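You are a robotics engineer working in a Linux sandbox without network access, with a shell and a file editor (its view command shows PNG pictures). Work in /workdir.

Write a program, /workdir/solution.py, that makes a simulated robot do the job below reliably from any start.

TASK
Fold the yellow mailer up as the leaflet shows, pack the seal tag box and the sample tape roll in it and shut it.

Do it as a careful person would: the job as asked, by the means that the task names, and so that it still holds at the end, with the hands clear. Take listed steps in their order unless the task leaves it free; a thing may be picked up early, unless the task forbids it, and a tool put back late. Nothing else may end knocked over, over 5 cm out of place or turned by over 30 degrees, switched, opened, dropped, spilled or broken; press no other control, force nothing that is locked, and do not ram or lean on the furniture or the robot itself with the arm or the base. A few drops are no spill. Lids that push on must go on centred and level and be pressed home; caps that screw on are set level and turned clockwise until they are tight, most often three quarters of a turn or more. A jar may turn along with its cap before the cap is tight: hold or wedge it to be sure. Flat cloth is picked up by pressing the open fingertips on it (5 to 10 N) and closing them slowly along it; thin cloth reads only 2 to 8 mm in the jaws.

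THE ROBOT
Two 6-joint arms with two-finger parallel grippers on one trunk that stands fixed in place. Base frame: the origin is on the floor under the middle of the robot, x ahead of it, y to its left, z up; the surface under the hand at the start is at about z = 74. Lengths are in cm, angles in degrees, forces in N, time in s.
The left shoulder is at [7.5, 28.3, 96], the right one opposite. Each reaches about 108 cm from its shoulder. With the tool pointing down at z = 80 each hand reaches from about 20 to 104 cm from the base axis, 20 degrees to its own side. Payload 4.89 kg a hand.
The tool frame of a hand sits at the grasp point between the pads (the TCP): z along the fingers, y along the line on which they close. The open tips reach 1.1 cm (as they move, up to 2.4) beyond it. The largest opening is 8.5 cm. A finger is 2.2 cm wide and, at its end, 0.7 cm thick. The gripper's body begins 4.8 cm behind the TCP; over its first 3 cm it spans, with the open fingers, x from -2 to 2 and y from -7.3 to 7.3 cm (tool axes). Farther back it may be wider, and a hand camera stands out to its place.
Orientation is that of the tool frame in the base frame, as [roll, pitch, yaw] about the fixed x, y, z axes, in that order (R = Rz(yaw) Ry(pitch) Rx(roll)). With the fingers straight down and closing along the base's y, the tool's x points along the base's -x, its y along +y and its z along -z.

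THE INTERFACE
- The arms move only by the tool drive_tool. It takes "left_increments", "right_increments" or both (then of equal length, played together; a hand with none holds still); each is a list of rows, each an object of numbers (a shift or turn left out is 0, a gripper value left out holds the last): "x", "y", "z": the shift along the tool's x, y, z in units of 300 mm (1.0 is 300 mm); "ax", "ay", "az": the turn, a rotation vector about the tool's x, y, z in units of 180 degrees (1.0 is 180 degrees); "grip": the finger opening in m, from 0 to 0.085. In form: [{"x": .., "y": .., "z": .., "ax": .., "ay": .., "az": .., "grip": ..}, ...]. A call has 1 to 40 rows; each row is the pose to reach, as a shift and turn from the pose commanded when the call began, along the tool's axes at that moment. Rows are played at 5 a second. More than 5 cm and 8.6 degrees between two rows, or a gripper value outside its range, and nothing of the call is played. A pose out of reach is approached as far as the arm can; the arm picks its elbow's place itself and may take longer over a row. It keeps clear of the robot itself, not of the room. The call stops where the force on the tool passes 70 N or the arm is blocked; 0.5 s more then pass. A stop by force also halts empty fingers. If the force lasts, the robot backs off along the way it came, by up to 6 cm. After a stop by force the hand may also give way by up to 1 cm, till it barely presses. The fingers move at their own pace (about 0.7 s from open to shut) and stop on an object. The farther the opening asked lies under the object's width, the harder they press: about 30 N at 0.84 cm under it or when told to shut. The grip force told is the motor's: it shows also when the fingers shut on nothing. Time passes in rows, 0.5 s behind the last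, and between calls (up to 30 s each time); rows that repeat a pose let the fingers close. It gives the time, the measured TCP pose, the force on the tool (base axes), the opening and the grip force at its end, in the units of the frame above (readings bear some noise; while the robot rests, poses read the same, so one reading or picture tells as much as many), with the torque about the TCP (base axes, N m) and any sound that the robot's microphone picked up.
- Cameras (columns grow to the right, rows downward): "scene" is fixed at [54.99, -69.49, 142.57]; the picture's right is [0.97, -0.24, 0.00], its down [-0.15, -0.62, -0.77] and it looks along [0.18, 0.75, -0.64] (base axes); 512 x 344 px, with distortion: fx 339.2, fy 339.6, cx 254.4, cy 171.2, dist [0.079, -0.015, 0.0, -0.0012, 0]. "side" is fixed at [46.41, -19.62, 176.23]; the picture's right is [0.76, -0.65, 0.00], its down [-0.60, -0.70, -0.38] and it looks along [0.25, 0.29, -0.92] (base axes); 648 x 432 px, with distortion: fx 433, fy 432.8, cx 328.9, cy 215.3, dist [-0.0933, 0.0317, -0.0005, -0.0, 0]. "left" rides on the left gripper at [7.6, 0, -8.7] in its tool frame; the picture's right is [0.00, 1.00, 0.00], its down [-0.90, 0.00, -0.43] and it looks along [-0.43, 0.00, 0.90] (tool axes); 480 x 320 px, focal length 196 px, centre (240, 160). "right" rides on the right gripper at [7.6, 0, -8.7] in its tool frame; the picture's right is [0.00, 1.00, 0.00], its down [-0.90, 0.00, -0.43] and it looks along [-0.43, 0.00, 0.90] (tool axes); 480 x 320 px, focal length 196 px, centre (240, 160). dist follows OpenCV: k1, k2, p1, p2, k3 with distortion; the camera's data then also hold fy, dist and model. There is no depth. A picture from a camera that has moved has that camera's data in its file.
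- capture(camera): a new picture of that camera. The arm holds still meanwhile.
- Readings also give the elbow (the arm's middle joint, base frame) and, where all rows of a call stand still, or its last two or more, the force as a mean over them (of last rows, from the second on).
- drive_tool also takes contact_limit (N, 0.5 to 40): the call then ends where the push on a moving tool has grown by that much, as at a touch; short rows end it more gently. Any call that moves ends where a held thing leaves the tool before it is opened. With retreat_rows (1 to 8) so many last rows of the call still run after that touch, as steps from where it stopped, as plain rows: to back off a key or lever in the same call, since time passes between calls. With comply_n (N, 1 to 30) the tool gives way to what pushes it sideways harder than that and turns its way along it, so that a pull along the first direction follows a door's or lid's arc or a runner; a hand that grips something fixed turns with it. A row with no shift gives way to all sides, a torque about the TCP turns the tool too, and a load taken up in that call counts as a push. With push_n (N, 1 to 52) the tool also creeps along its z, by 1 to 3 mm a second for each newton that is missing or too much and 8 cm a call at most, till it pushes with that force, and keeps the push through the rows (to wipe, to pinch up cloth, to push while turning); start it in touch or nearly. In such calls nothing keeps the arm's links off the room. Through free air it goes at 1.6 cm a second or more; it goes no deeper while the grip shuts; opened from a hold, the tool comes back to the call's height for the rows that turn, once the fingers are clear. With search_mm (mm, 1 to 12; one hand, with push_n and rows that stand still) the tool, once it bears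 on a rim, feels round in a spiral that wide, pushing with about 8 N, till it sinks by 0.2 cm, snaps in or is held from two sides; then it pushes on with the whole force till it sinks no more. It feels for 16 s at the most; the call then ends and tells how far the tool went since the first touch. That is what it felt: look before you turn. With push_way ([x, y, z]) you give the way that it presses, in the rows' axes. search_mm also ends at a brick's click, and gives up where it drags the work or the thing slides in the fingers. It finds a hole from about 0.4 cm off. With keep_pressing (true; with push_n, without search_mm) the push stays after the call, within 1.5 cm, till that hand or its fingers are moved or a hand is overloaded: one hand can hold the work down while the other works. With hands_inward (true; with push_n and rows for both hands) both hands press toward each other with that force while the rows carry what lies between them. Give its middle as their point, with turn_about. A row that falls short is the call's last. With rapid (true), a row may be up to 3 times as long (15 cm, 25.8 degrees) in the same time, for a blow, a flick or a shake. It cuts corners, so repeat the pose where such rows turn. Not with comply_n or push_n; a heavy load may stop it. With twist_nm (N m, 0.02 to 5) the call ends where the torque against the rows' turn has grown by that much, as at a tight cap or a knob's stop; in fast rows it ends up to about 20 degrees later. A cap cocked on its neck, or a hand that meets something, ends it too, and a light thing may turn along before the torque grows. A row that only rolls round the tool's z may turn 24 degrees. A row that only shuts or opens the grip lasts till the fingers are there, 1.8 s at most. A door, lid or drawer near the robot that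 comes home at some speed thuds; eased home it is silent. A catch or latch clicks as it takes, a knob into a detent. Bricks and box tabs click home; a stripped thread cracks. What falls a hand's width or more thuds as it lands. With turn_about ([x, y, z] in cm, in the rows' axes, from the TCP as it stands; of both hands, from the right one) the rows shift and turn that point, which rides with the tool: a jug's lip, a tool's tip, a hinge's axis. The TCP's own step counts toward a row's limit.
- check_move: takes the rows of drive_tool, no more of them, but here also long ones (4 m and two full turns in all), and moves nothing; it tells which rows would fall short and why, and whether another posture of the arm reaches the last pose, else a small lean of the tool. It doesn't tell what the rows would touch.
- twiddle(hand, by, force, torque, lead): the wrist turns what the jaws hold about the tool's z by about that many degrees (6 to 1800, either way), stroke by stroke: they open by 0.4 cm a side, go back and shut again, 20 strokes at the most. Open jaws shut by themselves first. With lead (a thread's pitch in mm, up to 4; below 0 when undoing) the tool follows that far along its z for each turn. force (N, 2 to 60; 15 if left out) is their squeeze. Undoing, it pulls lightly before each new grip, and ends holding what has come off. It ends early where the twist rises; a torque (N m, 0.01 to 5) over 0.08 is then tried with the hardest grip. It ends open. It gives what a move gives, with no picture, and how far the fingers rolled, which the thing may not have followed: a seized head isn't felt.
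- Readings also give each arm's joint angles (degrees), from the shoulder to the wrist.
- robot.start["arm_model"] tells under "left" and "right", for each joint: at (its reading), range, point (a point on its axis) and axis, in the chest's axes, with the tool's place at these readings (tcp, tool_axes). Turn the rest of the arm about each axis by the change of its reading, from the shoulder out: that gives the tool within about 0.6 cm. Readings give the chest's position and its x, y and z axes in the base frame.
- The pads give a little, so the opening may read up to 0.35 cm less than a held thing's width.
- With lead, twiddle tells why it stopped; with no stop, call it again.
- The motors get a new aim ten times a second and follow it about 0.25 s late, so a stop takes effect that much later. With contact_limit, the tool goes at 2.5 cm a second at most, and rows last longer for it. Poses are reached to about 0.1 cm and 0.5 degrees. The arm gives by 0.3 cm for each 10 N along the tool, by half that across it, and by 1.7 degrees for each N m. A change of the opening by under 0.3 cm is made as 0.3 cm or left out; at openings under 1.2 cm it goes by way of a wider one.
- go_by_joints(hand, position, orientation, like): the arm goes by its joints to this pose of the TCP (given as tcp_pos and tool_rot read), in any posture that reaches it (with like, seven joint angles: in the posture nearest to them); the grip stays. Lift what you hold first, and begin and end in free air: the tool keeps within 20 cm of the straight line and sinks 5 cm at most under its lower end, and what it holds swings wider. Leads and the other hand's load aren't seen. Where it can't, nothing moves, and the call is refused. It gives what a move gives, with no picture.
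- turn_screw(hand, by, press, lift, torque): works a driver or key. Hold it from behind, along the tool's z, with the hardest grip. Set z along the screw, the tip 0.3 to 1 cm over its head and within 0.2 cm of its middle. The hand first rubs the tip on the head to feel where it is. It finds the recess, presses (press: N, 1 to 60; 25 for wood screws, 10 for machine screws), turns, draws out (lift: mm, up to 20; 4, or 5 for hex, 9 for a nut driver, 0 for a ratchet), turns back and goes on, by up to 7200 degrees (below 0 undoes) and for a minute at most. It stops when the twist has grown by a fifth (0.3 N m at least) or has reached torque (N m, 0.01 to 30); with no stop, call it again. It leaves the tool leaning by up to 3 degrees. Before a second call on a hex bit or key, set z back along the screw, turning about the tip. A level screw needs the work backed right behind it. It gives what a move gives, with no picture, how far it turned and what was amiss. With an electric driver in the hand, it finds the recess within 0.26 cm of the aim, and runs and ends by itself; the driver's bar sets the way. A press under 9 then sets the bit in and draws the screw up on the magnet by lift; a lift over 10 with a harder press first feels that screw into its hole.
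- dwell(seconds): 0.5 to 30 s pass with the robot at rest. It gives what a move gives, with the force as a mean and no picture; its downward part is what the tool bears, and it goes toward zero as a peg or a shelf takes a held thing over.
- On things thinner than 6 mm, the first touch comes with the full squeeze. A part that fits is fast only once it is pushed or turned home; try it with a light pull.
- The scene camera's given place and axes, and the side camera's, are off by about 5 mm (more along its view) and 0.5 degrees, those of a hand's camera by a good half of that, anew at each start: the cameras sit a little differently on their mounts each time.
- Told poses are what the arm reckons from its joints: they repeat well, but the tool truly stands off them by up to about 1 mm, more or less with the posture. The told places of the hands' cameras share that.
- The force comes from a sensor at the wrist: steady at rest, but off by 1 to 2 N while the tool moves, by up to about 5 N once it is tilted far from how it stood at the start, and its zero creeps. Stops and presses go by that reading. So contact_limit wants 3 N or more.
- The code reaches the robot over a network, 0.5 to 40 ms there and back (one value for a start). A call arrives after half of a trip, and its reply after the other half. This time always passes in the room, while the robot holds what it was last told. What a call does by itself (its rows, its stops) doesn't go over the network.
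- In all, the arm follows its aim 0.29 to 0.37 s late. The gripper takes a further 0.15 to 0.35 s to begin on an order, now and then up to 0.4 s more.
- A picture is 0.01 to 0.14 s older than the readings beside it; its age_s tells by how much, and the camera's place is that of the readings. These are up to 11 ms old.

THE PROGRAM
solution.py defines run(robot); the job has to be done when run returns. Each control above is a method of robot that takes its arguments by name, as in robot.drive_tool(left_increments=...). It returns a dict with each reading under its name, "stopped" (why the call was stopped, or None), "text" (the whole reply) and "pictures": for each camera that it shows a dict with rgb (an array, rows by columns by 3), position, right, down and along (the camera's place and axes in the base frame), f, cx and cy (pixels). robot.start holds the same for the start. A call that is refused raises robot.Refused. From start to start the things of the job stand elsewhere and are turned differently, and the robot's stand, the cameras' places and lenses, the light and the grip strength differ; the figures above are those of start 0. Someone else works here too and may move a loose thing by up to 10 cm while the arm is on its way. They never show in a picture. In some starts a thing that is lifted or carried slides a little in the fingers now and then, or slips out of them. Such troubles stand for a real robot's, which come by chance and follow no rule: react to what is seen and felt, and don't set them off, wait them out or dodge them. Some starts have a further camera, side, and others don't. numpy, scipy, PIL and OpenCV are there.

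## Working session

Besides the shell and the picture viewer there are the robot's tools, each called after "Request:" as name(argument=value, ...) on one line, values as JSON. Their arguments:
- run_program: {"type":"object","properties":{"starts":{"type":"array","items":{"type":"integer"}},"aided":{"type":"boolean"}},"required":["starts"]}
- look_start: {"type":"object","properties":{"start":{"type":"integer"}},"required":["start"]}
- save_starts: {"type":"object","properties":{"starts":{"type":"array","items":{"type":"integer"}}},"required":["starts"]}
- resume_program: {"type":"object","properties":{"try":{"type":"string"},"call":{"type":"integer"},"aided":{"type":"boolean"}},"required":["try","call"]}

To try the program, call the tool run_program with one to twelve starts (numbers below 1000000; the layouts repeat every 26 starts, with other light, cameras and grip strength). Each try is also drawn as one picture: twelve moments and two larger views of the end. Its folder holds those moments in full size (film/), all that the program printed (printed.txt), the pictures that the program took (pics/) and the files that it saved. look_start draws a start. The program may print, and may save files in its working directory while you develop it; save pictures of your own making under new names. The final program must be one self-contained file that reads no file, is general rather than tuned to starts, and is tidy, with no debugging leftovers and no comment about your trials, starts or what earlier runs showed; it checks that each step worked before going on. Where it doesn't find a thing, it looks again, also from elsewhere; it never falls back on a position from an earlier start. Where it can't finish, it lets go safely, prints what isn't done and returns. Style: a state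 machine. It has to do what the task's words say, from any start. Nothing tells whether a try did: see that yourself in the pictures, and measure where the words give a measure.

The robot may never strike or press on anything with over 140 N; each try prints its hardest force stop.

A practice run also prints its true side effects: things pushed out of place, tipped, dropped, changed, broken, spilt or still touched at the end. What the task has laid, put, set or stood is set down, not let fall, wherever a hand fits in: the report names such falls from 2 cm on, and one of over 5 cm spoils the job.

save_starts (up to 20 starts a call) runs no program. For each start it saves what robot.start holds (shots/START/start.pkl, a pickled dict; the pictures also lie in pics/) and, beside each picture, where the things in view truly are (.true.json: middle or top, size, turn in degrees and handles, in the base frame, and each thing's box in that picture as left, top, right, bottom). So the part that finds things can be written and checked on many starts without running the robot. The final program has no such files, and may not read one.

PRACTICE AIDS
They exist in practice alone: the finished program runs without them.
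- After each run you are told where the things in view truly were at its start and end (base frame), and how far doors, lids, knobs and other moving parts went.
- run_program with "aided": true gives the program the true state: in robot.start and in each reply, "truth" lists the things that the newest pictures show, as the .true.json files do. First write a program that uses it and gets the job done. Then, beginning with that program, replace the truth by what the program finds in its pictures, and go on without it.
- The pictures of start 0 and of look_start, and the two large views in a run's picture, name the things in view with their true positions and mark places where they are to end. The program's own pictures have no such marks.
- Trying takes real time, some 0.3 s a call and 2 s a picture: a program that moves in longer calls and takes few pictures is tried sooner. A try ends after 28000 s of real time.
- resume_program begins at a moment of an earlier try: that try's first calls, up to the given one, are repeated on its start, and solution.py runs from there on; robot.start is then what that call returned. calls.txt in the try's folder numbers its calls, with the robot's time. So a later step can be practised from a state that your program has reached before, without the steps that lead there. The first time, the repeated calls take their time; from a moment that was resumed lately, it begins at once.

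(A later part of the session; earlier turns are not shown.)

Request:
run_program(starts=[132,211,212,213,214,215,216,217,218,219,220,221])

```text
start 132: the program ran to its end; ended at 666 s after 274 calls; force stops 0; side effects: none; picture: runs/051_start132/film.png
truly, at the start (base frame, cm): yellow mailer middle [76.5, -6.3, 74.1], turned -15.0 degrees; seal tag box middle [66.7, 21.7, 74.8], turned 174.0 degrees; yellow mailer inside top [76.6, -5.9, 74.3], turned -15.0 degrees; sample tape roll middle [76.9, -40.6, 74.9], turned -96.0 degrees; yellow mailer left lid wing middle [70.7, 12.1, 74.1], turned to 0.0 degrees (shut 90.0, open 0.0); yellow mailer left back ear middle [67.8, 4.5, 74.1], turned to 0.0 degrees (shut 90.0, open 0.0); yellow mailer left inner wall middle [58.1, -1.2, 74.1], turned to -0.0 degrees (shut 90.0, open 0.0); yellow mailer left wall top middle [61.3, -2.1, 74.1], turned to -0.0 degrees (shut 90.0, open 0.0); yellow mailer left outer wall middle [64.5, -3.0, 74.1], turned to -0.0 degrees (shut 90.0, open 0.0); yellow mailer left front ear middle [63.5, -11.1, 74.1], turned to -0.0 degrees (shut 90.0, open 0.0); yellow mailer lid middle [80.8, 9.4, 74.1], turned to -0.0 degrees (shut 90.0, open 0.0); yellow mailer back wall middle [78.7, 1.6, 74.1], turned to -0.0 degrees (shut 90.0, open 0.0); yellow mailer tuck flap middle [82.8, 16.8, 74.1], turned to -0.0 degrees (shut 90.0, open 0.0); yellow mailer front wall middle [74.3, -14.2, 74.1], turned to 0.0 degrees (shut 90.0, open 0.0)
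truly, at the end (base frame, cm): yellow mailer middle [66.5, 0.3, 74.1], turned -91.0 degrees; seal tag box middle [66.9, 5.2, 75.1], turned 175.0 degrees; yellow mailer inside top [66.9, 0.2, 74.3], turned -91.0 degrees; sample tape roll middle [66.4, -1.4, 75.2], turned -110.0 degrees; yellow mailer left wall top middle [66.7, 9.3, 80.2], turned to 91.0 degrees (shut 90.0, open 0.0); yellow mailer right wall top middle [66.3, -8.8, 80.2], turned to 90.7 degrees (shut 90.0, open 0.0); yellow mailer left outer wall middle [66.7, 9.6, 77.2], turned to 89.5 degrees (shut 90.0, open 0.0); yellow mailer left back ear middle [69.5, 9.2, 77.0], turned to 89.5 degrees (shut 90.0, open 0.0); yellow mailer right outer wall middle [66.3, -9.1, 77.2], turned to 89.5 degrees (shut 90.0, open 0.0); yellow mailer right back ear middle [69.1, -8.8, 77.0], turned to 89.5 degrees (shut 90.0, open 0.0); yellow mailer left lid wing middle [66.8, 8.5, 77.8], turned to 89.4 degrees (shut 90.0, open 0.0); yellow mailer left inner wall middle [66.7, 8.9, 77.3], turned to 88.3 degrees (shut 90.0, open 0.0); yellow mailer right lid wing middle [66.4, -8.0, 77.8], turned to 89.0 degrees (shut 90.0, open 0.0); yellow mailer right inner wall middle [66.3, -8.4, 77.3], turned to 88.6 degrees (shut 90.0, open 0.0); yellow mailer left front ear middle [63.8, 9.3, 77.1], turned to 89.4 degrees (shut 90.0, open 0.0); yellow mailer right front ear middle [63.4, -8.7, 77.1], turned to 89.4 degrees (shut 90.0, open 0.0)
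truly, parts that move: yellow mailer left lid wing turns from 90 (shut) to 0 (open) degrees: 0 at the start, 0 to 163.1 on the way, 89.4 at the end; yellow mailer left back ear turns from 90 (shut) to 0 (open) degrees: 0 at the start, -52.8 to 147.1 on the way, 89.5 at the end; yellow mailer left inner wall turns from 90 (shut) to 0 (open) degrees: -0 at the start, -0 to 109.6 on the way, 88.3 at the end; yellow mailer left wall top turns from 90 (shut) to 0 (open) degrees: -0 at the start, -0.2 to 98.1 on the way, 91 at the end; yellow mailer left outer wall turns from 90 (shut) to 0 (open) degrees: -0 at the start, -0 to 90.4 on the way, 89.5 at the end; yellow mailer left front ear turns from 90 (shut) to 0 (open) degrees: -0 at the start, -0 to 157.8 on the way, 89.4 at the end; yellow mailer lid turns from 90 (shut) to 0 (open) degrees: -0 at the start, -8.8 to 91.4 on the way, 91.4 at the end; yellow mailer back wall turns from 90 (shut) to 0 (open) degrees: -0 at the start, -0 to 155.1 on the way, 91.2 at the end
The mailer is folded, packed and shut.

start 211: the program ran to its end; ended at 640 s after 260 calls; force stops 0; side effects: none; picture: runs/051_start211/film.png
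truly, at the start (base frame, cm): yellow mailer middle [73.3, -8.9, 74.1], turned -78.0 degrees; seal tag box middle [73.0, 28.2, 74.8], turned -47.0 degrees; yellow mailer inside top [73.7, -8.8, 74.3], turned -78.0 degrees; sample tape roll middle [68.5, -37.7, 74.9], turned -151.0 degrees; yellow mailer left inner wall middle [69.4, 9.8, 74.1], turned to -0.0 degrees (shut 90.0, open 0.0); yellow mailer left wall top middle [70.1, 6.5, 74.1], turned to -0.0 degrees (shut 90.0, open 0.0); yellow mailer right inner wall middle [77.1, -27.6, 74.1], turned to -0.0 degrees (shut 90.0, open 0.0); yellow mailer left outer wall middle [70.8, 3.2, 74.1], turned to -0.0 degrees (shut 90.0, open 0.0); yellow mailer left front ear middle [63.1, 0.5, 74.1], turned to -0.0 degrees (shut 90.0, open 0.0); yellow mailer right wall top middle [76.4, -24.4, 74.1], turned to -0.0 degrees (shut 90.0, open 0.0); yellow mailer right front ear middle [67.6, -21.6, 74.1], turned to -0.0 degrees (shut 90.0, open 0.0); yellow mailer left back ear middle [78.9, 3.7, 74.1], turned to 0.0 degrees (shut 90.0, open 0.0); yellow mailer right outer wall middle [75.8, -21.1, 74.1], turned to -0.0 degrees (shut 90.0, open 0.0); yellow mailer left lid wing middle [87.1, 4.6, 74.1], turned to 0.0 degrees (shut 90.0, open 0.0); yellow mailer right back ear middle [83.4, -18.3, 74.1], turned to 0.0 degrees (shut 90.0, open 0.0); yellow mailer front wall middle [65.3, -10.6, 74.1], turned to 0.0 degrees (shut 90.0, open 0.0)
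truly, at the end (base frame, cm): yellow mailer middle [66.6, 0.5, 74.1], turned -89.0 degrees; seal tag box middle [66.9, 5.5, 75.1], turned -3.0 degrees; yellow mailer inside top [67.0, 0.5, 74.3], turned -89.0 degrees; sample tape roll middle [66.7, -1.4, 75.2], turned -149.0 degrees; yellow mailer left wall top middle [66.5, 9.6, 80.3], turned to 90.3 degrees (shut 90.0, open 0.0); yellow mailer right wall top middle [66.7, -8.5, 80.3], turned to 84.8 degrees (shut 90.0, open 0.0); yellow mailer left outer wall middle [66.5, 9.9, 77.2], turned to 89.5 degrees (shut 90.0, open 0.0); yellow mailer left back ear middle [69.3, 9.6, 77.0], turned to 89.5 degrees (shut 90.0, open 0.0); yellow mailer right back ear middle [69.5, -8.4, 77.0], turned to 89.5 degrees (shut 90.0, open 0.0); yellow mailer right outer wall middle [66.7, -8.8, 77.2], turned to 89.6 degrees (shut 90.0, open 0.0); yellow mailer left lid wing middle [66.6, 8.8, 77.8], turned to 89.1 degrees (shut 90.0, open 0.0); yellow mailer left inner wall middle [66.5, 9.2, 77.3], turned to 89.0 degrees (shut 90.0, open 0.0); yellow mailer right lid wing middle [66.8, -7.7, 77.8], turned to 89.0 degrees (shut 90.0, open 0.0); yellow mailer right inner wall middle [66.7, -8.1, 77.3], turned to 94.5 degrees (shut 90.0, open 0.0); yellow mailer left front ear middle [63.6, 9.5, 77.1], turned to 89.4 degrees (shut 90.0, open 0.0); yellow mailer right front ear middle [63.8, -8.5, 77.1], turned to 89.4 degrees (shut 90.0, open 0.0)
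truly, parts that move: yellow mailer left inner wall turns from 90 (shut) to 0 (open) degrees: -0 at the start, -0 to 110.3 on the way, 89 at the end; yellow mailer left wall top turns from 90 (shut) to 0 (open) degrees: -0 at the start, -0.3 to 98.2 on the way, 90.3 at the end; yellow mailer right inner wall turns from 90 (shut) to 0 (open) degrees: -0 at the start, -0 to 110.6 on the way, 94.5 at the end; yellow mailer left outer wall turns from 90 (shut) to 0 (open) degrees: -0 at the start, -0 to 90.4 on the way, 89.5 at the end; yellow mailer left front ear turns from 90 (shut) to 0 (open) degrees: -0 at the start, -0 to 153.8 on the way, 89.4 at the end; yellow mailer right wall top turns from 90 (shut) to 0 (open) degrees: -0 at the start, -0 to 97.2 on the way, 84.8 at the end; yellow mailer right front ear turns from 90 (shut) to 0 (open) degrees: -0 at the start, -0 to 154.4 on the way, 89.4 at the end; yellow mailer left back ear turns from 90 (shut) to 0 (open) degrees: 0 at the start, -58.6 to 149 on the way, 89.5 at the end
The mailer is folded, packed and shut.

start 212: the program ran to its end; ended at 694 s after 282 calls; force stops 0; side effects: none; picture: runs/051_start212/film.png
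truly, at the start (base frame, cm): yellow mailer middle [83.9, -5.8, 74.1], turned 145.0 degrees; seal tag box middle [82.4, 17.3, 74.8], turned -120.0 degrees; yellow mailer inside top [83.7, -6.2, 74.3], turned 145.0 degrees; sample tape roll middle [81.6, -37.2, 74.9], turned -123.0 degrees; yellow mailer right inner wall middle [68.3, 5.2, 74.1], turned to -0.0 degrees (shut 90.0, open 0.0); yellow mailer right wall top middle [71.0, 3.3, 74.1], turned to -0.0 degrees (shut 90.0, open 0.0); yellow mailer right outer wall middle [73.8, 1.3, 74.1], turned to -0.0 degrees (shut 90.0, open 0.0); yellow mailer right back ear middle [70.1, -5.9, 74.1], turned to 0.0 degrees (shut 90.0, open 0.0); yellow mailer right front ear middle [79.4, 7.2, 74.1], turned to -0.0 degrees (shut 90.0, open 0.0); yellow mailer right lid wing middle [66.0, -13.1, 74.1], turned to 0.0 degrees (shut 90.0, open 0.0); yellow mailer tuck flap middle [70.1, -25.4, 74.1], turned to -0.0 degrees (shut 90.0, open 0.0); yellow mailer lid middle [74.5, -19.1, 74.1], turned to -0.0 degrees (shut 90.0, open 0.0); yellow mailer back wall middle [79.2, -12.5, 74.1], turned to -0.0 degrees (shut 90.0, open 0.0); yellow mailer front wall middle [88.6, 0.8, 74.1], turned to 0.0 degrees (shut 90.0, open 0.0)
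truly, at the end (base frame, cm): yellow mailer middle [71.7, 0.7, 74.1], turned -88.0 degrees; seal tag box middle [72.0, 5.5, 75.1], turned 178.0 degrees; yellow mailer inside top [72.1, 0.7, 74.3], turned -88.0 degrees; sample tape roll middle [71.9, -1.4, 75.2], turned -121.0 degrees; yellow mailer right wall top middle [72.0, -8.4, 80.3], turned to 89.6 degrees (shut 90.0, open 0.0); yellow mailer left wall top middle [71.4, 9.7, 80.3], turned to 90.4 degrees (shut 90.0, open 0.0); yellow mailer right outer wall middle [72.0, -8.7, 77.2], turned to 89.5 degrees (shut 90.0, open 0.0); yellow mailer right back ear middle [74.8, -8.3, 77.0], turned to 89.5 degrees (shut 90.0, open 0.0); yellow mailer left outer wall middle [71.4, 10.0, 77.2], turned to 89.5 degrees (shut 90.0, open 0.0); yellow mailer left back ear middle [74.2, 9.8, 77.0], turned to 89.5 degrees (shut 90.0, open 0.0); yellow mailer right lid wing middle [72.1, -7.6, 77.8], turned to 89.0 degrees (shut 90.0, open 0.0); yellow mailer left lid wing middle [71.6, 8.9, 77.8], turned to 89.6 degrees (shut 90.0, open 0.0); yellow mailer right inner wall middle [71.9, -8.0, 77.3], turned to 89.8 degrees (shut 90.0, open 0.0); yellow mailer left inner wall middle [71.4, 9.3, 77.3], turned to 88.9 degrees (shut 90.0, open 0.0); yellow mailer right front ear middle [69.0, -8.4, 77.1], turned to 89.4 degrees (shut 90.0, open 0.0); yellow mailer left front ear middle [68.5, 9.6, 77.1], turned to 89.4 degrees (shut 90.0, open 0.0)
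truly, parts that move: yellow mailer right inner wall turns from 90 (shut) to 0 (open) degrees: -0 at the start, -0 to 109.5 on the way, 89.8 at the end; yellow mailer right wall top turns from 90 (shut) to 0 (open) degrees: -0 at the start, -0 to 97.8 on the way, 89.6 at the end; yellow mailer right outer wall turns from 90 (shut) to 0 (open) degrees: -0 at the start, -0 to 90.4 on the way, 89.5 at the end; yellow mailer right back ear turns from 90 (shut) to 0 (open) degrees: 0 at the start, -68.1 to 148.1 on the way, 89.5 at the end; yellow mailer right front ear turns from 90 (shut) to 0 (open) degrees: -0 at the start, -0 to 156.1 on the way, 89.4 at the end; yellow mailer right lid wing turns from 90 (shut) to 0 (open) degrees: 0 at the start, -0.2 to 160.1 on the way, 89 at the end; yellow mailer tuck flap turns from 90 (shut) to 0 (open) degrees: -0 at the start, -0.4 to 114.8 on the way, 88.1 at the end; yellow mailer lid turns from 90 (shut) to 0 (open) degrees: -0 at the start, -8.4 to 91.5 on the way, 91.4 at the end
The mailer is folded, packed and shut.

start 213: the program ran to its end; ended at 684 s after 279 calls; force stops 0; side effects: none; picture: runs/051_start213/film.png
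truly, at the start (base frame, cm): yellow mailer middle [77.2, -4.6, 74.1], turned -75.0 degrees; seal tag box middle [77.6, 25.3, 74.8], turned 12.0 degrees; yellow mailer inside top [77.6, -4.5, 74.3], turned -75.0 degrees; sample tape roll middle [71.8, -25.3, 74.9], turned 113.0 degrees; yellow mailer left inner wall middle [72.1, 13.8, 74.1], turned to -0.0 degrees (shut 90.0, open 0.0); yellow mailer right front ear middle [72.4, -17.5, 74.1], turned to -0.0 degrees (shut 90.0, open 0.0); yellow mailer left wall top middle [73.0, 10.7, 74.1], turned to -0.0 degrees (shut 90.0, open 0.0); yellow mailer front wall middle [69.3, -6.7, 74.1], turned to 0.0 degrees (shut 90.0, open 0.0); yellow mailer left outer wall middle [73.9, 7.4, 74.1], turned to -0.0 degrees (shut 90.0, open 0.0); yellow mailer left back ear middle [82.0, 8.4, 74.1], turned to 0.0 degrees (shut 90.0, open 0.0); yellow mailer right outer wall middle [80.5, -16.5, 74.1], turned to -0.0 degrees (shut 90.0, open 0.0); yellow mailer right wall top middle [81.3, -19.8, 74.1], turned to -0.0 degrees (shut 90.0, open 0.0); yellow mailer right inner wall middle [82.2, -23.0, 74.1], turned to -0.0 degrees (shut 90.0, open 0.0); yellow mailer left front ear middle [66.4, 4.2, 74.1], turned to -0.0 degrees (shut 90.0, open 0.0); yellow mailer left lid wing middle [90.1, 9.8, 74.1], turned to 0.0 degrees (shut 90.0, open 0.0); yellow mailer right back ear middle [87.9, -13.3, 74.1], turned to 0.0 degrees (shut 90.0, open 0.0)
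truly, at the end (base frame, cm): yellow mailer middle [66.3, 0.5, 74.1], turned -91.0 degrees; seal tag box middle [66.6, 5.4, 75.1], turned -5.0 degrees; yellow mailer inside top [66.7, 0.5, 74.3], turned -91.0 degrees; sample tape roll middle [66.7, -1.5, 75.2], turned 112.0 degrees; yellow mailer left wall top middle [66.4, 9.5, 80.3], turned to 89.1 degrees (shut 90.0, open 0.0); yellow mailer right wall top middle [66.1, -8.5, 80.3], turned to 84.3 degrees (shut 90.0, open 0.0); yellow mailer left outer wall middle [66.4, 9.9, 77.2], turned to 89.5 degrees (shut 90.0, open 0.0); yellow mailer left back ear middle [69.2, 9.5, 77.0], turned to 89.5 degrees (shut 90.0, open 0.0); yellow mailer left lid wing middle [66.5, 8.7, 77.9], turned to 89.5 degrees (shut 90.0, open 0.0); yellow mailer right outer wall middle [66.1, -8.8, 77.2], turned to 89.6 degrees (shut 90.0, open 0.0); yellow mailer right back ear middle [69.0, -8.5, 77.0], turned to 89.5 degrees (shut 90.0, open 0.0); yellow mailer left inner wall middle [66.4, 9.2, 77.3], turned to 90.3 degrees (shut 90.0, open 0.0); yellow mailer right lid wing middle [66.2, -7.7, 77.9], turned to 89.4 degrees (shut 90.0, open 0.0); yellow mailer right inner wall middle [66.1, -8.1, 77.4], turned to 94.9 degrees (shut 90.0, open 0.0); yellow mailer left front ear middle [63.5, 9.6, 77.1], turned to 89.4 degrees (shut 90.0, open 0.0); yellow mailer right front ear middle [63.2, -8.4, 77.1], turned to 89.4 degrees (shut 90.0, open 0.0)
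truly, parts that move: yellow mailer left inner wall turns from 90 (shut) to 0 (open) degrees: -0 at the start, -0 to 109.6 on the way, 90.3 at the end; yellow mailer right front ear turns from 90 (shut) to 0 (open) degrees: -0 at the start, -0 to 152.1 on the way, 89.4 at the end; yellow mailer left wall top turns from 90 (shut) to 0 (open) degrees: -0 at the start, -0.2 to 98.2 on the way, 89.1 at the end; yellow mailer front wall turns from 90 (shut) to 0 (open) degrees: 0 at the start, 0 to 98.9 on the way, 89.1 at the end; yellow mailer left outer wall turns from 90 (shut) to 0 (open) degrees: -0 at the start, -0 to 90.4 on the way, 89.5 at the end; yellow mailer left back ear turns from 90 (shut) to 0 (open) degrees: 0 at the start, -55.1 to 147.6 on the way, 89.5 at the end; yellow mailer right outer wall turns from 90 (shut) to 0 (open) degrees: -0 at the start, -0 to 90.4 on the way, 89.6 at the end; yellow mailer right wall top turns from 90 (shut) to 0 (open) degrees: -0 at the start, -0 to 87.9 on the way, 84.3 at the end
The mailer is folded, packed and shut.

start 214: the program ran to its end; ended at 664 s after 267 calls; force stops 0; side effects: none; picture: runs/051_start214/film.png
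truly, at the start (base frame, cm): yellow mailer middle [74.1, 2.0, 74.1], turned -45.0 degrees; seal tag box middle [69.9, 32.3, 74.8], turned -127.0 degrees; yellow mailer inside top [74.4, 2.3, 74.3], turned -45.0 degrees; sample tape roll middle [70.5, -27.2, 74.9], turned 21.0 degrees; yellow mailer left inner wall middle [60.5, 15.3, 74.1], turned to -0.0 degrees (shut 90.0, open 0.0); yellow mailer left wall top middle [62.8, 13.0, 74.1], turned to -0.0 degrees (shut 90.0, open 0.0); yellow mailer left outer wall middle [65.3, 10.7, 74.1], turned to -0.0 degrees (shut 90.0, open 0.0); yellow mailer left back ear middle [71.7, 15.6, 74.1], turned to 0.0 degrees (shut 90.0, open 0.0); yellow mailer left front ear middle [60.4, 4.1, 74.1], turned to -0.0 degrees (shut 90.0, open 0.0); yellow mailer left lid wing middle [78.1, 20.9, 74.1], turned to 0.0 degrees (shut 90.0, open 0.0); yellow mailer front wall middle [68.4, -3.9, 74.1], turned to 0.0 degrees (shut 90.0, open 0.0); yellow mailer back wall middle [79.9, 7.8, 74.1], turned to -0.0 degrees (shut 90.0, open 0.0); yellow mailer right front ear middle [76.5, -11.7, 74.1], turned to -0.0 degrees (shut 90.0, open 0.0); yellow mailer lid middle [85.5, 13.6, 74.1], turned to -0.0 degrees (shut 90.0, open 0.0); yellow mailer tuck flap middle [90.9, 19.0, 74.1], turned to -0.0 degrees (shut 90.0, open 0.0); yellow mailer right outer wall middle [82.9, -6.7, 74.1], turned to -0.0 degrees (shut 90.0, open 0.0)
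truly, at the end (base frame, cm): yellow mailer middle [66.6, 1.1, 74.1], turned -90.0 degrees; seal tag box middle [67.1, 6.4, 75.1], turned 176.0 degrees; yellow mailer inside top [67.0, 1.1, 74.3], turned -90.0 degrees; sample tape roll middle [67.0, -0.5, 75.2], turned 22.0 degrees; yellow mailer right wall top middle [66.6, -7.9, 80.3], turned to 88.9 degrees (shut 90.0, open 0.0); yellow mailer left wall top middle [66.6, 10.1, 80.2], turned to 90.8 degrees (shut 90.0, open 0.0); yellow mailer right back ear middle [69.5, -7.9, 77.0], turned to 89.5 degrees (shut 90.0, open 0.0); yellow mailer right outer wall middle [66.6, -8.3, 77.2], turned to 89.5 degrees (shut 90.0, open 0.0); yellow mailer left outer wall middle [66.6, 10.4, 77.2], turned to 89.5 degrees (shut 90.0, open 0.0); yellow mailer left back ear middle [69.4, 10.1, 77.0], turned to 89.5 degrees (shut 90.0, open 0.0); yellow mailer right lid wing middle [66.8, -7.1, 77.8], turned to 90.5 degrees (shut 90.0, open 0.0); yellow mailer left lid wing middle [66.7, 9.3, 77.8], turned to 89.0 degrees (shut 90.0, open 0.0); yellow mailer right inner wall middle [66.6, -7.6, 77.3], turned to 90.4 degrees (shut 90.0, open 0.0); yellow mailer left inner wall middle [66.6, 9.7, 77.3], turned to 88.6 degrees (shut 90.0, open 0.0); yellow mailer left front ear middle [63.7, 10.1, 77.1], turned to 89.4 degrees (shut 90.0, open 0.0); yellow mailer right front ear middle [63.7, -7.9, 77.1], turned to 89.4 degrees (shut 90.0, open 0.0)
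truly, parts that move: yellow mailer left inner wall turns from 90 (shut) to 0 (open) degrees: -0 at the start, -0 to 110.2 on the way, 88.6 at the end; yellow mailer left wall top turns from 90 (shut) to 0 (open) degrees: -0 at the start, -0.2 to 98.1 on the way, 90.8 at the end; yellow mailer left outer wall turns from 90 (shut) to 0 (open) degrees: -0 at the start, -0 to 90.4 on the way, 89.5 at the end; yellow mailer left back ear turns from 90 (shut) to 0 (open) degrees: 0 at the start, -55.8 to 143.9 on the way, 89.5 at the end; yellow mailer left front ear turns from 90 (shut) to 0 (open) degrees: -0 at the start, -0 to 157.9 on the way, 89.4 at the end; yellow mailer left lid wing turns from 90 (shut) to 0 (open) degrees: 0 at the start, 0 to 161.5 on the way, 89 at the end; yellow mailer front wall turns from 90 (shut) to 0 (open) degrees: 0 at the start, 0 to 99.8 on the way, 89.2 at the end; yellow mailer back wall turns from 90 (shut) to 0 (open) degrees: -0 at the start, -0 to 156 on the way, 91.2 at the end
The mailer is folded, packed and shut.

start 215: the program ran to its end; ended at 687 s after 280 calls; force stops 0; side effects: none; picture: runs/051_start215/film.png
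truly, at the start (base frame, cm): yellow mailer middle [76.7, -15.1, 74.1], turned 22.0 degrees; seal tag box middle [71.9, 43.0, 74.8], turned 92.0 degrees; yellow mailer inside top [76.6, -14.7, 74.3], turned 22.0 degrees; sample tape roll middle [64.9, -37.1, 74.9], turned -153.0 degrees; yellow mailer left front ear middle [69.4, -26.8, 74.1], turned to -0.0 degrees (shut 90.0, open 0.0); yellow mailer front wall middle [79.8, -22.7, 74.1], turned to 0.0 degrees (shut 90.0, open 0.0); yellow mailer tuck flap middle [67.6, 7.0, 74.1], turned to -0.0 degrees (shut 90.0, open 0.0); yellow mailer left outer wall middle [65.2, -19.8, 74.1], turned to -0.0 degrees (shut 90.0, open 0.0); yellow mailer left wall top middle [62.1, -21.1, 74.1], turned to -0.0 degrees (shut 90.0, open 0.0); yellow mailer left inner wall middle [59.1, -22.4, 74.1], turned to -0.0 degrees (shut 90.0, open 0.0); yellow mailer lid middle [70.5, -0.1, 74.1], turned to -0.0 degrees (shut 90.0, open 0.0); yellow mailer left lid wing middle [60.9, -4.0, 74.1], turned to 0.0 degrees (shut 90.0, open 0.0); yellow mailer right lid wing middle [80.2, 3.9, 74.1], turned to 0.0 degrees (shut 90.0, open 0.0); yellow mailer right front ear middle [90.2, -18.3, 74.1], turned to -0.0 degrees (shut 90.0, open 0.0); yellow mailer left back ear middle [63.3, -11.9, 74.1], turned to 0.0 degrees (shut 90.0, open 0.0); yellow mailer back wall middle [73.6, -7.5, 74.1], turned to -0.0 degrees (shut 90.0, open 0.0)
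truly, at the end (base frame, cm): yellow mailer middle [66.3, 0.3, 74.1], turned -88.0 degrees; seal tag box middle [66.6, 5.2, 75.1], turned 178.0 degrees; yellow mailer inside top [66.7, 0.3, 74.3], turned -88.0 degrees; sample tape roll middle [66.5, -2.0, 75.2], turned -147.0 degrees; yellow mailer right wall top middle [66.5, -8.7, 80.3], turned to 90.0 degrees (shut 90.0, open 0.0); yellow mailer left wall top middle [66.0, 9.3, 80.2], turned to 90.8 degrees (shut 90.0, open 0.0); yellow mailer left outer wall middle [66.0, 9.6, 77.2], turned to 89.5 degrees (shut 90.0, open 0.0); yellow mailer right back ear middle [69.4, -8.6, 77.0], turned to 89.5 degrees (shut 90.0, open 0.0); yellow mailer right outer wall middle [66.5, -9.1, 77.2], turned to 89.5 degrees (shut 90.0, open 0.0); yellow mailer left back ear middle [68.8, 9.4, 77.0], turned to 89.5 degrees (shut 90.0, open 0.0); yellow mailer right lid wing middle [66.6, -8.0, 77.8], turned to 89.0 degrees (shut 90.0, open 0.0); yellow mailer left lid wing middle [66.2, 8.5, 77.8], turned to 89.8 degrees (shut 90.0, open 0.0); yellow mailer right inner wall middle [66.5, -8.4, 77.3], turned to 89.3 degrees (shut 90.0, open 0.0); yellow mailer left inner wall middle [66.0, 8.9, 77.3], turned to 88.6 degrees (shut 90.0, open 0.0); yellow mailer left front ear middle [63.1, 9.2, 77.1], turned to 89.4 degrees (shut 90.0, open 0.0); yellow mailer right front ear middle [63.6, -8.8, 77.1], turned to 89.4 degrees (shut 90.0, open 0.0)
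truly, parts that move: yellow mailer left front ear turns from 90 (shut) to 0 (open) degrees: -0 at the start, -0 to 153.8 on the way, 89.4 at the end; yellow mailer front wall turns from 90 (shut) to 0 (open) degrees: 0 at the start, 0 to 99 on the way, 89.2 at the end; yellow mailer tuck flap turns from 90 (shut) to 0 (open) degrees: -0 at the start, -0 to 123.9 on the way, 88.1 at the end; yellow mailer left outer wall turns from 90 (shut) to 0 (open) degrees: -0 at the start, -0 to 90.4 on the way, 89.5 at the end; yellow mailer left wall top turns from 90 (shut) to 0 (open) degrees: -0 at the start, -0.2 to 98.1 on the way, 90.8 at the end; yellow mailer left inner wall turns from 90 (shut) to 0 (open) degrees: -0 at the start, -0 to 110 on the way, 88.6 at the end; yellow mailer lid turns from 90 (shut) to 0 (open) degrees: -0 at the start, -8.1 to 91.4 on the way, 91.4 at the end; yellow mailer left lid wing turns from 90 (shut) to 0 (open) degrees: 0 at the start, 0 to 164.1 on the way, 89.8 at the end
The mailer is folded, packed and shut.

start 216: the program ran to its end; ended at 780 s after 309 calls; force stops 0; side effects: none; picture: runs/051_start216/film.png
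truly, at the start (base frame, cm): yellow mailer middle [77.6, -4.8, 74.1], turned 15.0 degrees; seal tag box middle [71.7, 31.8, 74.8], turned -39.0 degrees; yellow mailer inside top [77.5, -4.5, 74.3], turned 15.0 degrees; sample tape roll middle [85.1, -30.2, 74.9], turned 134.0 degrees; yellow mailer left front ear middle [68.8, -15.5, 74.1], turned to -0.0 degrees (shut 90.0, open 0.0); yellow mailer left lid wing middle [63.5, 8.3, 74.1], turned to 0.0 degrees (shut 90.0, open 0.0); yellow mailer front wall middle [79.7, -12.8, 74.1], turned to 0.0 degrees (shut 90.0, open 0.0); yellow mailer tuck flap middle [71.6, 18.3, 74.1], turned to -0.0 degrees (shut 90.0, open 0.0); yellow mailer left wall top middle [62.4, -8.8, 74.1], turned to -0.0 degrees (shut 90.0, open 0.0); yellow mailer left inner wall middle [59.2, -9.6, 74.1], turned to -0.0 degrees (shut 90.0, open 0.0); yellow mailer left outer wall middle [65.6, -8.0, 74.1], turned to -0.0 degrees (shut 90.0, open 0.0); yellow mailer lid middle [73.6, 10.9, 74.1], turned to -0.0 degrees (shut 90.0, open 0.0); yellow mailer left back ear middle [64.7, 0.1, 74.1], turned to 0.0 degrees (shut 90.0, open 0.0); yellow mailer right front ear middle [90.6, -9.8, 74.1], turned to -0.0 degrees (shut 90.0, open 0.0); yellow mailer back wall middle [75.6, 3.1, 74.1], turned to -0.0 degrees (shut 90.0, open 0.0); yellow mailer right lid wing middle [83.7, 13.5, 74.1], turned to 0.0 degrees (shut 90.0, open 0.0)
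truly, at the end (base frame, cm): yellow mailer middle [66.6, 0.6, 74.1], turned -90.0 degrees; seal tag box middle [66.8, 5.7, 75.1], turned -1.0 degrees; yellow mailer inside top [67.0, 0.6, 74.3], turned -90.0 degrees; sample tape roll middle [66.8, -1.4, 75.2], turned 135.0 degrees; yellow mailer left wall top middle [66.5, 9.6, 80.3], turned to 90.0 degrees (shut 90.0, open 0.0); yellow mailer right wall top middle [66.6, -8.4, 80.3], turned to 78.8 degrees (shut 90.0, open 0.0); yellow mailer left back ear middle [69.4, 9.6, 77.0], turned to 89.5 degrees (shut 90.0, open 0.0); yellow mailer left outer wall middle [66.5, 9.9, 77.2], turned to 89.5 degrees (shut 90.0, open 0.0); yellow mailer right back ear middle [69.4, -8.4, 77.0], turned to 89.5 degrees (shut 90.0, open 0.0); yellow mailer right outer wall middle [66.6, -8.8, 77.2], turned to 89.6 degrees (shut 90.0, open 0.0); yellow mailer left lid wing middle [66.7, 8.8, 77.8], turned to 91.0 degrees (shut 90.0, open 0.0); yellow mailer left inner wall middle [66.5, 9.2, 77.3], turned to 89.3 degrees (shut 90.0, open 0.0); yellow mailer right lid wing middle [66.7, -7.6, 77.8], turned to 89.2 degrees (shut 90.0, open 0.0); yellow mailer right inner wall middle [66.6, -8.1, 77.4], turned to 100.4 degrees (shut 90.0, open 0.0); yellow mailer left front ear middle [63.6, 9.6, 77.1], turned to 89.4 degrees (shut 90.0, open 0.0); yellow mailer right front ear middle [63.7, -8.4, 77.1], turned to 89.5 degrees (shut 90.0, open 0.0)
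truly, parts that move: yellow mailer left front ear turns from 90 (shut) to 0 (open) degrees: -0 at the start, -0 to 157.6 on the way, 89.4 at the end; yellow mailer left lid wing turns from 90 (shut) to 0 (open) degrees: 0 at the start, 0 to 165.8 on the way, 91 at the end; yellow mailer front wall turns from 90 (shut) to 0 (open) degrees: 0 at the start, 0 to 100.1 on the way, 89.3 at the end; yellow mailer tuck flap turns from 90 (shut) to 0 (open) degrees: -0 at the start, -0 to 116.4 on the way, 88.1 at the end; yellow mailer left wall top turns from 90 (shut) to 0 (open) degrees: -0 at the start, -0.3 to 98.1 on the way, 90 at the end; yellow mailer left inner wall turns from 90 (shut) to 0 (open) degrees: -0 at the start, -0 to 109.7 on the way, 89.3 at the end; yellow mailer left outer wall turns from 90 (shut) to 0 (open) degrees: -0 at the start, -0 to 90.4 on the way, 89.5 at the end; yellow mailer lid turns from 90 (shut) to 0 (open) degrees: -0 at the start, -9.5 to 91.5 on the way, 91.5 at the end
The mailer is folded, packed and shut.

start 217: the program ran to its end; ended at 653 s after 267 calls; force stops 0; side effects: none; picture: runs/051_start217/film.png
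truly, at the start (base frame, cm): yellow mailer middle [74.7, 5.9, 74.1], turned -73.0 degrees; seal tag box middle [66.5, 47.0, 74.8], turned -109.0 degrees; yellow mailer inside top [75.0, 6.1, 74.3], turned -73.0 degrees; sample tape roll middle [59.7, -0.8, 74.9], turned -19.0 degrees; yellow mailer right front ear middle [70.3, -7.2, 74.1], turned to -0.0 degrees (shut 90.0, open 0.0); yellow mailer front wall middle [66.9, 3.5, 74.1], turned to 0.0 degrees (shut 90.0, open 0.0); yellow mailer right outer wall middle [78.4, -5.9, 74.1], turned to -0.0 degrees (shut 90.0, open 0.0); yellow mailer left inner wall middle [69.0, 24.2, 74.1], turned to -0.0 degrees (shut 90.0, open 0.0); yellow mailer right wall top middle [79.4, -9.1, 74.1], turned to -0.0 degrees (shut 90.0, open 0.0); yellow mailer right inner wall middle [80.3, -12.3, 74.1], turned to -0.0 degrees (shut 90.0, open 0.0); yellow mailer left front ear middle [63.6, 14.3, 74.1], turned to -0.0 degrees (shut 90.0, open 0.0); yellow mailer left wall top middle [70.0, 21.0, 74.1], turned to -0.0 degrees (shut 90.0, open 0.0); yellow mailer left outer wall middle [71.0, 17.8, 74.1], turned to -0.0 degrees (shut 90.0, open 0.0); yellow mailer right back ear middle [85.7, -2.4, 74.1], turned to 0.0 degrees (shut 90.0, open 0.0); yellow mailer left back ear middle [79.0, 19.1, 74.1], turned to 0.0 degrees (shut 90.0, open 0.0); yellow mailer back wall middle [82.5, 8.4, 74.1], turned to -0.0 degrees (shut 90.0, open 0.0)
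truly, at the end (base frame, cm): yellow mailer middle [61.5, 0.7, 74.1], turned -90.0 degrees; seal tag box middle [61.7, 5.9, 75.1], turned 177.0 degrees; yellow mailer inside top [61.9, 0.7, 74.3], turned -90.0 degrees; sample tape roll middle [61.6, -1.1, 75.2], turned -3.0 degrees; yellow mailer left wall top middle [61.5, 9.7, 80.2], turned to 91.2 degrees (shut 90.0, open 0.0); yellow mailer right wall top middle [61.5, -8.3, 80.2], turned to 90.9 degrees (shut 90.0, open 0.0); yellow mailer left back ear middle [64.4, 9.7, 77.0], turned to 89.5 degrees (shut 90.0, open 0.0); yellow mailer left outer wall middle [61.5, 10.0, 77.2], turned to 89.5 degrees (shut 90.0, open 0.0); yellow mailer right back ear middle [64.3, -8.3, 77.0], turned to 89.5 degrees (shut 90.0, open 0.0); yellow mailer right outer wall middle [61.5, -8.7, 77.2], turned to 89.5 degrees (shut 90.0, open 0.0); yellow mailer left lid wing middle [61.7, 8.9, 77.8], turned to 90.3 degrees (shut 90.0, open 0.0); yellow mailer right lid wing middle [61.6, -7.5, 77.8], turned to 89.9 degrees (shut 90.0, open 0.0); yellow mailer left inner wall middle [61.5, 9.3, 77.3], turned to 88.1 degrees (shut 90.0, open 0.0); yellow mailer right inner wall middle [61.5, -8.0, 77.3], turned to 88.4 degrees (shut 90.0, open 0.0); yellow mailer left front ear middle [58.6, 9.7, 77.1], turned to 89.4 degrees (shut 90.0, open 0.0); yellow mailer right front ear middle [58.5, -8.3, 77.1], turned to 89.4 degrees (shut 90.0, open 0.0)
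truly, parts that move: yellow mailer right front ear turns from 90 (shut) to 0 (open) degrees: -0 at the start, -0 to 155 on the way, 89.4 at the end; yellow mailer front wall turns from 90 (shut) to 0 (open) degrees: 0 at the start, 0 to 100.8 on the way, 89.2 at the end; yellow mailer right outer wall turns from 90 (shut) to 0 (open) degrees: -0 at the start, -0 to 90.4 on the way, 89.5 at the end; yellow mailer left inner wall turns from 90 (shut) to 0 (open) degrees: -0 at the start, -0 to 109.5 on the way, 88.1 at the end; yellow mailer right wall top turns from 90 (shut) to 0 (open) degrees: -0 at the start, -0 to 97.8 on the way, 90.9 at the end; yellow mailer right inner wall turns from 90 (shut) to 0 (open) degrees: -0 at the start, -0 to 109.7 on the way, 88.4 at the end; yellow mailer left front ear turns from 90 (shut) to 0 (open) degrees: -0 at the start, -0 to 153.9 on the way, 89.4 at the end; yellow mailer left wall top turns from 90 (shut) to 0 (open) degrees: -0 at the start, -0.2 to 98.1 on the way, 91.2 at the end
The mailer is folded, packed and shut.

start 218: the program ran to its end; ended at 694 s after 283 calls; force stops 0; side effects: none; picture: runs/051_start218/film.png
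truly, at the start (base frame, cm): yellow mailer middle [77.7, 3.8, 74.1], turned 161.0 degrees; seal tag box middle [60.7, 23.7, 74.8], turned 106.0 degrees; yellow mailer inside top [77.6, 3.4, 74.3], turned 161.0 degrees; sample tape roll middle [58.9, -20.0, 74.9], turned -59.0 degrees; yellow mailer tuck flap middle [70.0, -18.8, 74.1], turned to -0.0 degrees (shut 90.0, open 0.0); yellow mailer right lid wing middle [62.6, -8.2, 74.1], turned to 0.0 degrees (shut 90.0, open 0.0); yellow mailer lid middle [72.5, -11.6, 74.1], turned to -0.0 degrees (shut 90.0, open 0.0); yellow mailer right back ear middle [64.5, -0.2, 74.1], turned to 0.0 degrees (shut 90.0, open 0.0); yellow mailer right front ear middle [69.7, 15.1, 74.1], turned to -0.0 degrees (shut 90.0, open 0.0); yellow mailer left lid wing middle [82.4, -14.9, 74.1], turned to 0.0 degrees (shut 90.0, open 0.0); yellow mailer back wall middle [75.1, -4.0, 74.1], turned to -0.0 degrees (shut 90.0, open 0.0); yellow mailer right inner wall middle [59.7, 10.0, 74.1], turned to -0.0 degrees (shut 90.0, open 0.0); yellow mailer right wall top middle [62.8, 8.9, 74.1], turned to -0.0 degrees (shut 90.0, open 0.0); yellow mailer right outer wall middle [66.0, 7.8, 74.1], turned to -0.0 degrees (shut 90.0, open 0.0); yellow mailer left back ear middle [85.8, -7.4, 74.1], turned to 0.0 degrees (shut 90.0, open 0.0); yellow mailer front wall middle [80.4, 11.6, 74.1], turned to 0.0 degrees (shut 90.0, open 0.0)
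truly, at the end (base frame, cm): yellow mailer middle [61.6, 0.5, 74.1], turned -90.0 degrees; seal tag box middle [61.9, 5.5, 75.1], turned 176.0 degrees; yellow mailer inside top [62.0, 0.5, 74.3], turned -90.0 degrees; sample tape roll middle [61.9, -1.5, 75.2], turned -58.0 degrees; yellow mailer left wall top middle [61.6, 9.5, 80.2], turned to 91.2 degrees (shut 90.0, open 0.0); yellow mailer right wall top middle [61.6, -8.5, 80.2], turned to 90.8 degrees (shut 90.0, open 0.0); yellow mailer left outer wall middle [61.6, 9.9, 77.2], turned to 89.5 degrees (shut 90.0, open 0.0); yellow mailer left back ear middle [64.4, 9.5, 77.0], turned to 89.5 degrees (shut 90.0, open 0.0); yellow mailer right back ear middle [64.4, -8.5, 77.0], turned to 89.5 degrees (shut 90.0, open 0.0); yellow mailer right outer wall middle [61.6, -8.8, 77.2], turned to 89.5 degrees (shut 90.0, open 0.0); yellow mailer left lid wing middle [61.7, 8.7, 77.8], turned to 89.6 degrees (shut 90.0, open 0.0); yellow mailer left inner wall middle [61.6, 9.2, 77.3], turned to 88.1 degrees (shut 90.0, open 0.0); yellow mailer right lid wing middle [61.7, -7.7, 77.8], turned to 89.3 degrees (shut 90.0, open 0.0); yellow mailer right inner wall middle [61.6, -8.1, 77.3], turned to 88.6 degrees (shut 90.0, open 0.0); yellow mailer left front ear middle [58.6, 9.5, 77.1], turned to 89.4 degrees (shut 90.0, open 0.0); yellow mailer right front ear middle [58.6, -8.5, 77.1], turned to 89.4 degrees (shut 90.0, open 0.0)
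truly, parts that move: yellow mailer tuck flap turns from 90 (shut) to 0 (open) degrees: -0 at the start, -0 to 113.9 on the way, 88.1 at the end; yellow mailer right lid wing turns from 90 (shut) to 0 (open) degrees: 0 at the start, -0.1 to 163.6 on the way, 89.3 at the end; yellow mailer lid turns from 90 (shut) to 0 (open) degrees: -0 at the start, -10 to 91.5 on the way, 91.4 at the end; yellow mailer right back ear turns from 90 (shut) to 0 (open) degrees: 0 at the start, -55.5 to 147.6 on the way, 89.5 at the end; yellow mailer right front ear turns from 90 (shut) to 0 (open) degrees: -0 at the start, -0 to 152.8 on the way, 89.4 at the end; yellow mailer left lid wing turns from 90 (shut) to 0 (open) degrees: 0 at the start, 0 to 163.7 on the way, 89.6 at the end; yellow mailer back wall turns from 90 (shut) to 0 (open) degrees: -0 at the start, -0 to 155.9 on the way, 91.2 at the end; yellow mailer right inner wall turns from 90 (shut) to 0 (open) degrees: -0 at the start, -0 to 109.7 on the way, 88.6 at the end
The mailer is folded, packed and shut.

start 219: the program ran to its end; ended at 664 s after 262 calls; force stops 0; side effects: none; picture: runs/051_start219/film.png
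truly, at the start (base frame, cm): yellow mailer middle [76.4, -10.6, 74.1], turned 6.0 degrees; seal tag box middle [67.7, 37.1, 74.8], turned 180.0 degrees; yellow mailer inside top [76.4, -10.2, 74.3], turned 6.0 degrees; sample tape roll middle [74.6, -32.2, 74.9], turned -31.0 degrees; yellow mailer tuck flap middle [74.0, 13.2, 74.1], turned to -0.0 degrees (shut 90.0, open 0.0); yellow mailer left lid wing middle [64.4, 4.5, 74.1], turned to 0.0 degrees (shut 90.0, open 0.0); yellow mailer left inner wall middle [57.4, -12.5, 74.1], turned to -0.0 degrees (shut 90.0, open 0.0); yellow mailer left wall top middle [60.7, -12.2, 74.1], turned to -0.0 degrees (shut 90.0, open 0.0); yellow mailer left front ear middle [66.0, -19.8, 74.1], turned to -0.0 degrees (shut 90.0, open 0.0); yellow mailer lid middle [74.8, 5.5, 74.1], turned to -0.0 degrees (shut 90.0, open 0.0); yellow mailer left outer wall middle [64.1, -11.9, 74.1], turned to -0.0 degrees (shut 90.0, open 0.0); yellow mailer left back ear middle [64.4, -3.7, 74.1], turned to 0.0 degrees (shut 90.0, open 0.0); yellow mailer right lid wing middle [85.1, 6.6, 74.1], turned to 0.0 degrees (shut 90.0, open 0.0); yellow mailer back wall middle [75.6, -2.4, 74.1], turned to -0.0 degrees (shut 90.0, open 0.0); yellow mailer front wall middle [77.2, -18.7, 74.1], turned to 0.0 degrees (shut 90.0, open 0.0); yellow mailer right back ear middle [86.8, -1.5, 74.1], turned to 0.0 degrees (shut 90.0, open 0.0)
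truly, at the end (base frame, cm): yellow mailer middle [61.5, 0.5, 74.1], turned -90.0 degrees; seal tag box middle [62.0, 5.7, 75.1], turned 176.0 degrees; yellow mailer inside top [61.9, 0.5, 74.3], turned -90.0 degrees; sample tape roll middle [62.0, -1.6, 75.2], turned -31.0 degrees; yellow mailer left wall top middle [61.6, 9.6, 80.2], turned to 91.3 degrees (shut 90.0, open 0.0); yellow mailer right wall top middle [61.5, -8.5, 80.2], turned to 90.8 degrees (shut 90.0, open 0.0); yellow mailer left back ear middle [64.4, 9.5, 77.0], turned to 89.5 degrees (shut 90.0, open 0.0); yellow mailer left outer wall middle [61.6, 9.9, 77.2], turned to 89.5 degrees (shut 90.0, open 0.0); yellow mailer right outer wall middle [61.5, -8.8, 77.2], turned to 89.5 degrees (shut 90.0, open 0.0); yellow mailer right back ear middle [64.3, -8.5, 77.0], turned to 89.5 degrees (shut 90.0, open 0.0); yellow mailer left lid wing middle [61.7, 8.8, 77.8], turned to 89.0 degrees (shut 90.0, open 0.0); yellow mailer right lid wing middle [61.6, -7.7, 77.8], turned to 89.0 degrees (shut 90.0, open 0.0); yellow mailer left inner wall middle [61.6, 9.2, 77.3], turned to 88.0 degrees (shut 90.0, open 0.0); yellow mailer right inner wall middle [61.5, -8.1, 77.3], turned to 88.5 degrees (shut 90.0, open 0.0); yellow mailer left front ear middle [58.6, 9.6, 77.1], turned to 89.4 degrees (shut 90.0, open 0.0); yellow mailer right front ear middle [58.6, -8.5, 77.1], turned to 89.4 degrees (shut 90.0, open 0.0)
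truly, parts that move: yellow mailer tuck flap turns from 90 (shut) to 0 (open) degrees: -0 at the start, -0 to 117.4 on the way, 88.1 at the end; yellow mailer left lid wing turns from 90 (shut) to 0 (open) degrees: 0 at the start, 0 to 161.7 on the way, 89 at the end; yellow mailer left inner wall turns from 90 (shut) to 0 (open) degrees: -0 at the start, -0 to 109.7 on the way, 88 at the end; yellow mailer left wall top turns from 90 (shut) to 0 (open) degrees: -0 at the start, -0.2 to 98.3 on the way, 91.3 at the end; yellow mailer left front ear turns from 90 (shut) to 0 (open) degrees: -0 at the start, -0 to 158.5 on the way, 89.4 at the end; yellow mailer lid turns from 90 (shut) to 0 (open) degrees: -0 at the start, -9.4 to 91.4 on the way, 91.4 at the end; yellow mailer left outer wall turns from 90 (shut) to 0 (open) degrees: -0 at the start, -0 to 90.4 on the way, 89.5 at the end; yellow mailer left back ear turns from 90 (shut) to 0 (open) degrees: 0 at the start, -62 to 147.9 on the way, 89.5 at the end
The mailer is folded, packed and shut.

start 220: the program ran to its end; ended at 645 s after 248 calls; force stops 0; side effects: none; picture: runs/051_start220/film.png
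truly, at the start (base frame, cm): yellow mailer middle [78.4, -12.3, 74.1], turned -121.0 degrees; seal tag box middle [81.1, 35.4, 74.8], turned -113.0 degrees; yellow mailer inside top [78.7, -12.5, 74.3], turned -121.0 degrees; sample tape roll middle [79.1, -41.1, 74.9], turned -161.0 degrees; yellow mailer right inner wall middle [68.5, -28.7, 74.1], turned to -0.0 degrees (shut 90.0, open 0.0); yellow mailer right wall top middle [70.3, -25.9, 74.1], turned to -0.0 degrees (shut 90.0, open 0.0); yellow mailer right outer wall middle [72.0, -23.0, 74.1], turned to -0.0 degrees (shut 90.0, open 0.0); yellow mailer right back ear middle [79.5, -26.1, 74.1], turned to 0.0 degrees (shut 90.0, open 0.0); yellow mailer right lid wing middle [86.9, -29.7, 74.1], turned to 0.0 degrees (shut 90.0, open 0.0); yellow mailer right front ear middle [65.7, -17.8, 74.1], turned to -0.0 degrees (shut 90.0, open 0.0); yellow mailer left front ear middle [77.3, 1.5, 74.1], turned to -0.0 degrees (shut 90.0, open 0.0); yellow mailer back wall middle [85.4, -16.6, 74.1], turned to -0.0 degrees (shut 90.0, open 0.0); yellow mailer front wall middle [71.4, -8.1, 74.1], turned to 0.0 degrees (shut 90.0, open 0.0); yellow mailer lid middle [92.3, -20.7, 74.1], turned to -0.0 degrees (shut 90.0, open 0.0); yellow mailer tuck flap middle [98.9, -24.7, 74.1], turned to -0.0 degrees (shut 90.0, open 0.0); yellow mailer left wall top middle [86.5, 1.2, 74.1], turned to -0.0 degrees (shut 90.0, open 0.0)
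truly, at the end (base frame, cm): yellow mailer middle [71.3, 0.5, 74.1], turned -90.0 degrees; seal tag box middle [71.7, 5.4, 75.1], turned 175.0 degrees; yellow mailer inside top [71.7, 0.5, 74.3], turned -90.0 degrees; sample tape roll middle [71.7, -1.4, 75.2], turned -161.0 degrees; yellow mailer right wall top middle [71.3, -8.5, 80.3], turned to 89.4 degrees (shut 90.0, open 0.0); yellow mailer left wall top middle [71.2, 9.5, 80.2], turned to 91.3 degrees (shut 90.0, open 0.0); yellow mailer right outer wall middle [71.3, -8.8, 77.2], turned to 89.5 degrees (shut 90.0, open 0.0); yellow mailer right back ear middle [74.2, -8.5, 77.0], turned to 89.5 degrees (shut 90.0, open 0.0); yellow mailer left outer wall middle [71.2, 9.9, 77.2], turned to 89.5 degrees (shut 90.0, open 0.0); yellow mailer left back ear middle [74.0, 9.5, 77.0], turned to 89.5 degrees (shut 90.0, open 0.0); yellow mailer right lid wing middle [71.4, -7.7, 77.9], turned to 89.0 degrees (shut 90.0, open 0.0); yellow mailer left lid wing middle [71.3, 8.7, 77.9], turned to 89.0 degrees (shut 90.0, open 0.0); yellow mailer right inner wall middle [71.3, -8.1, 77.3], turned to 89.9 degrees (shut 90.0, open 0.0); yellow mailer left inner wall middle [71.2, 9.1, 77.3], turned to 88.0 degrees (shut 90.0, open 0.0); yellow mailer right front ear middle [68.4, -8.5, 77.1], turned to 89.4 degrees (shut 90.0, open 0.0); yellow mailer left front ear middle [68.3, 9.5, 77.1], turned to 89.4 degrees (shut 90.0, open 0.0)
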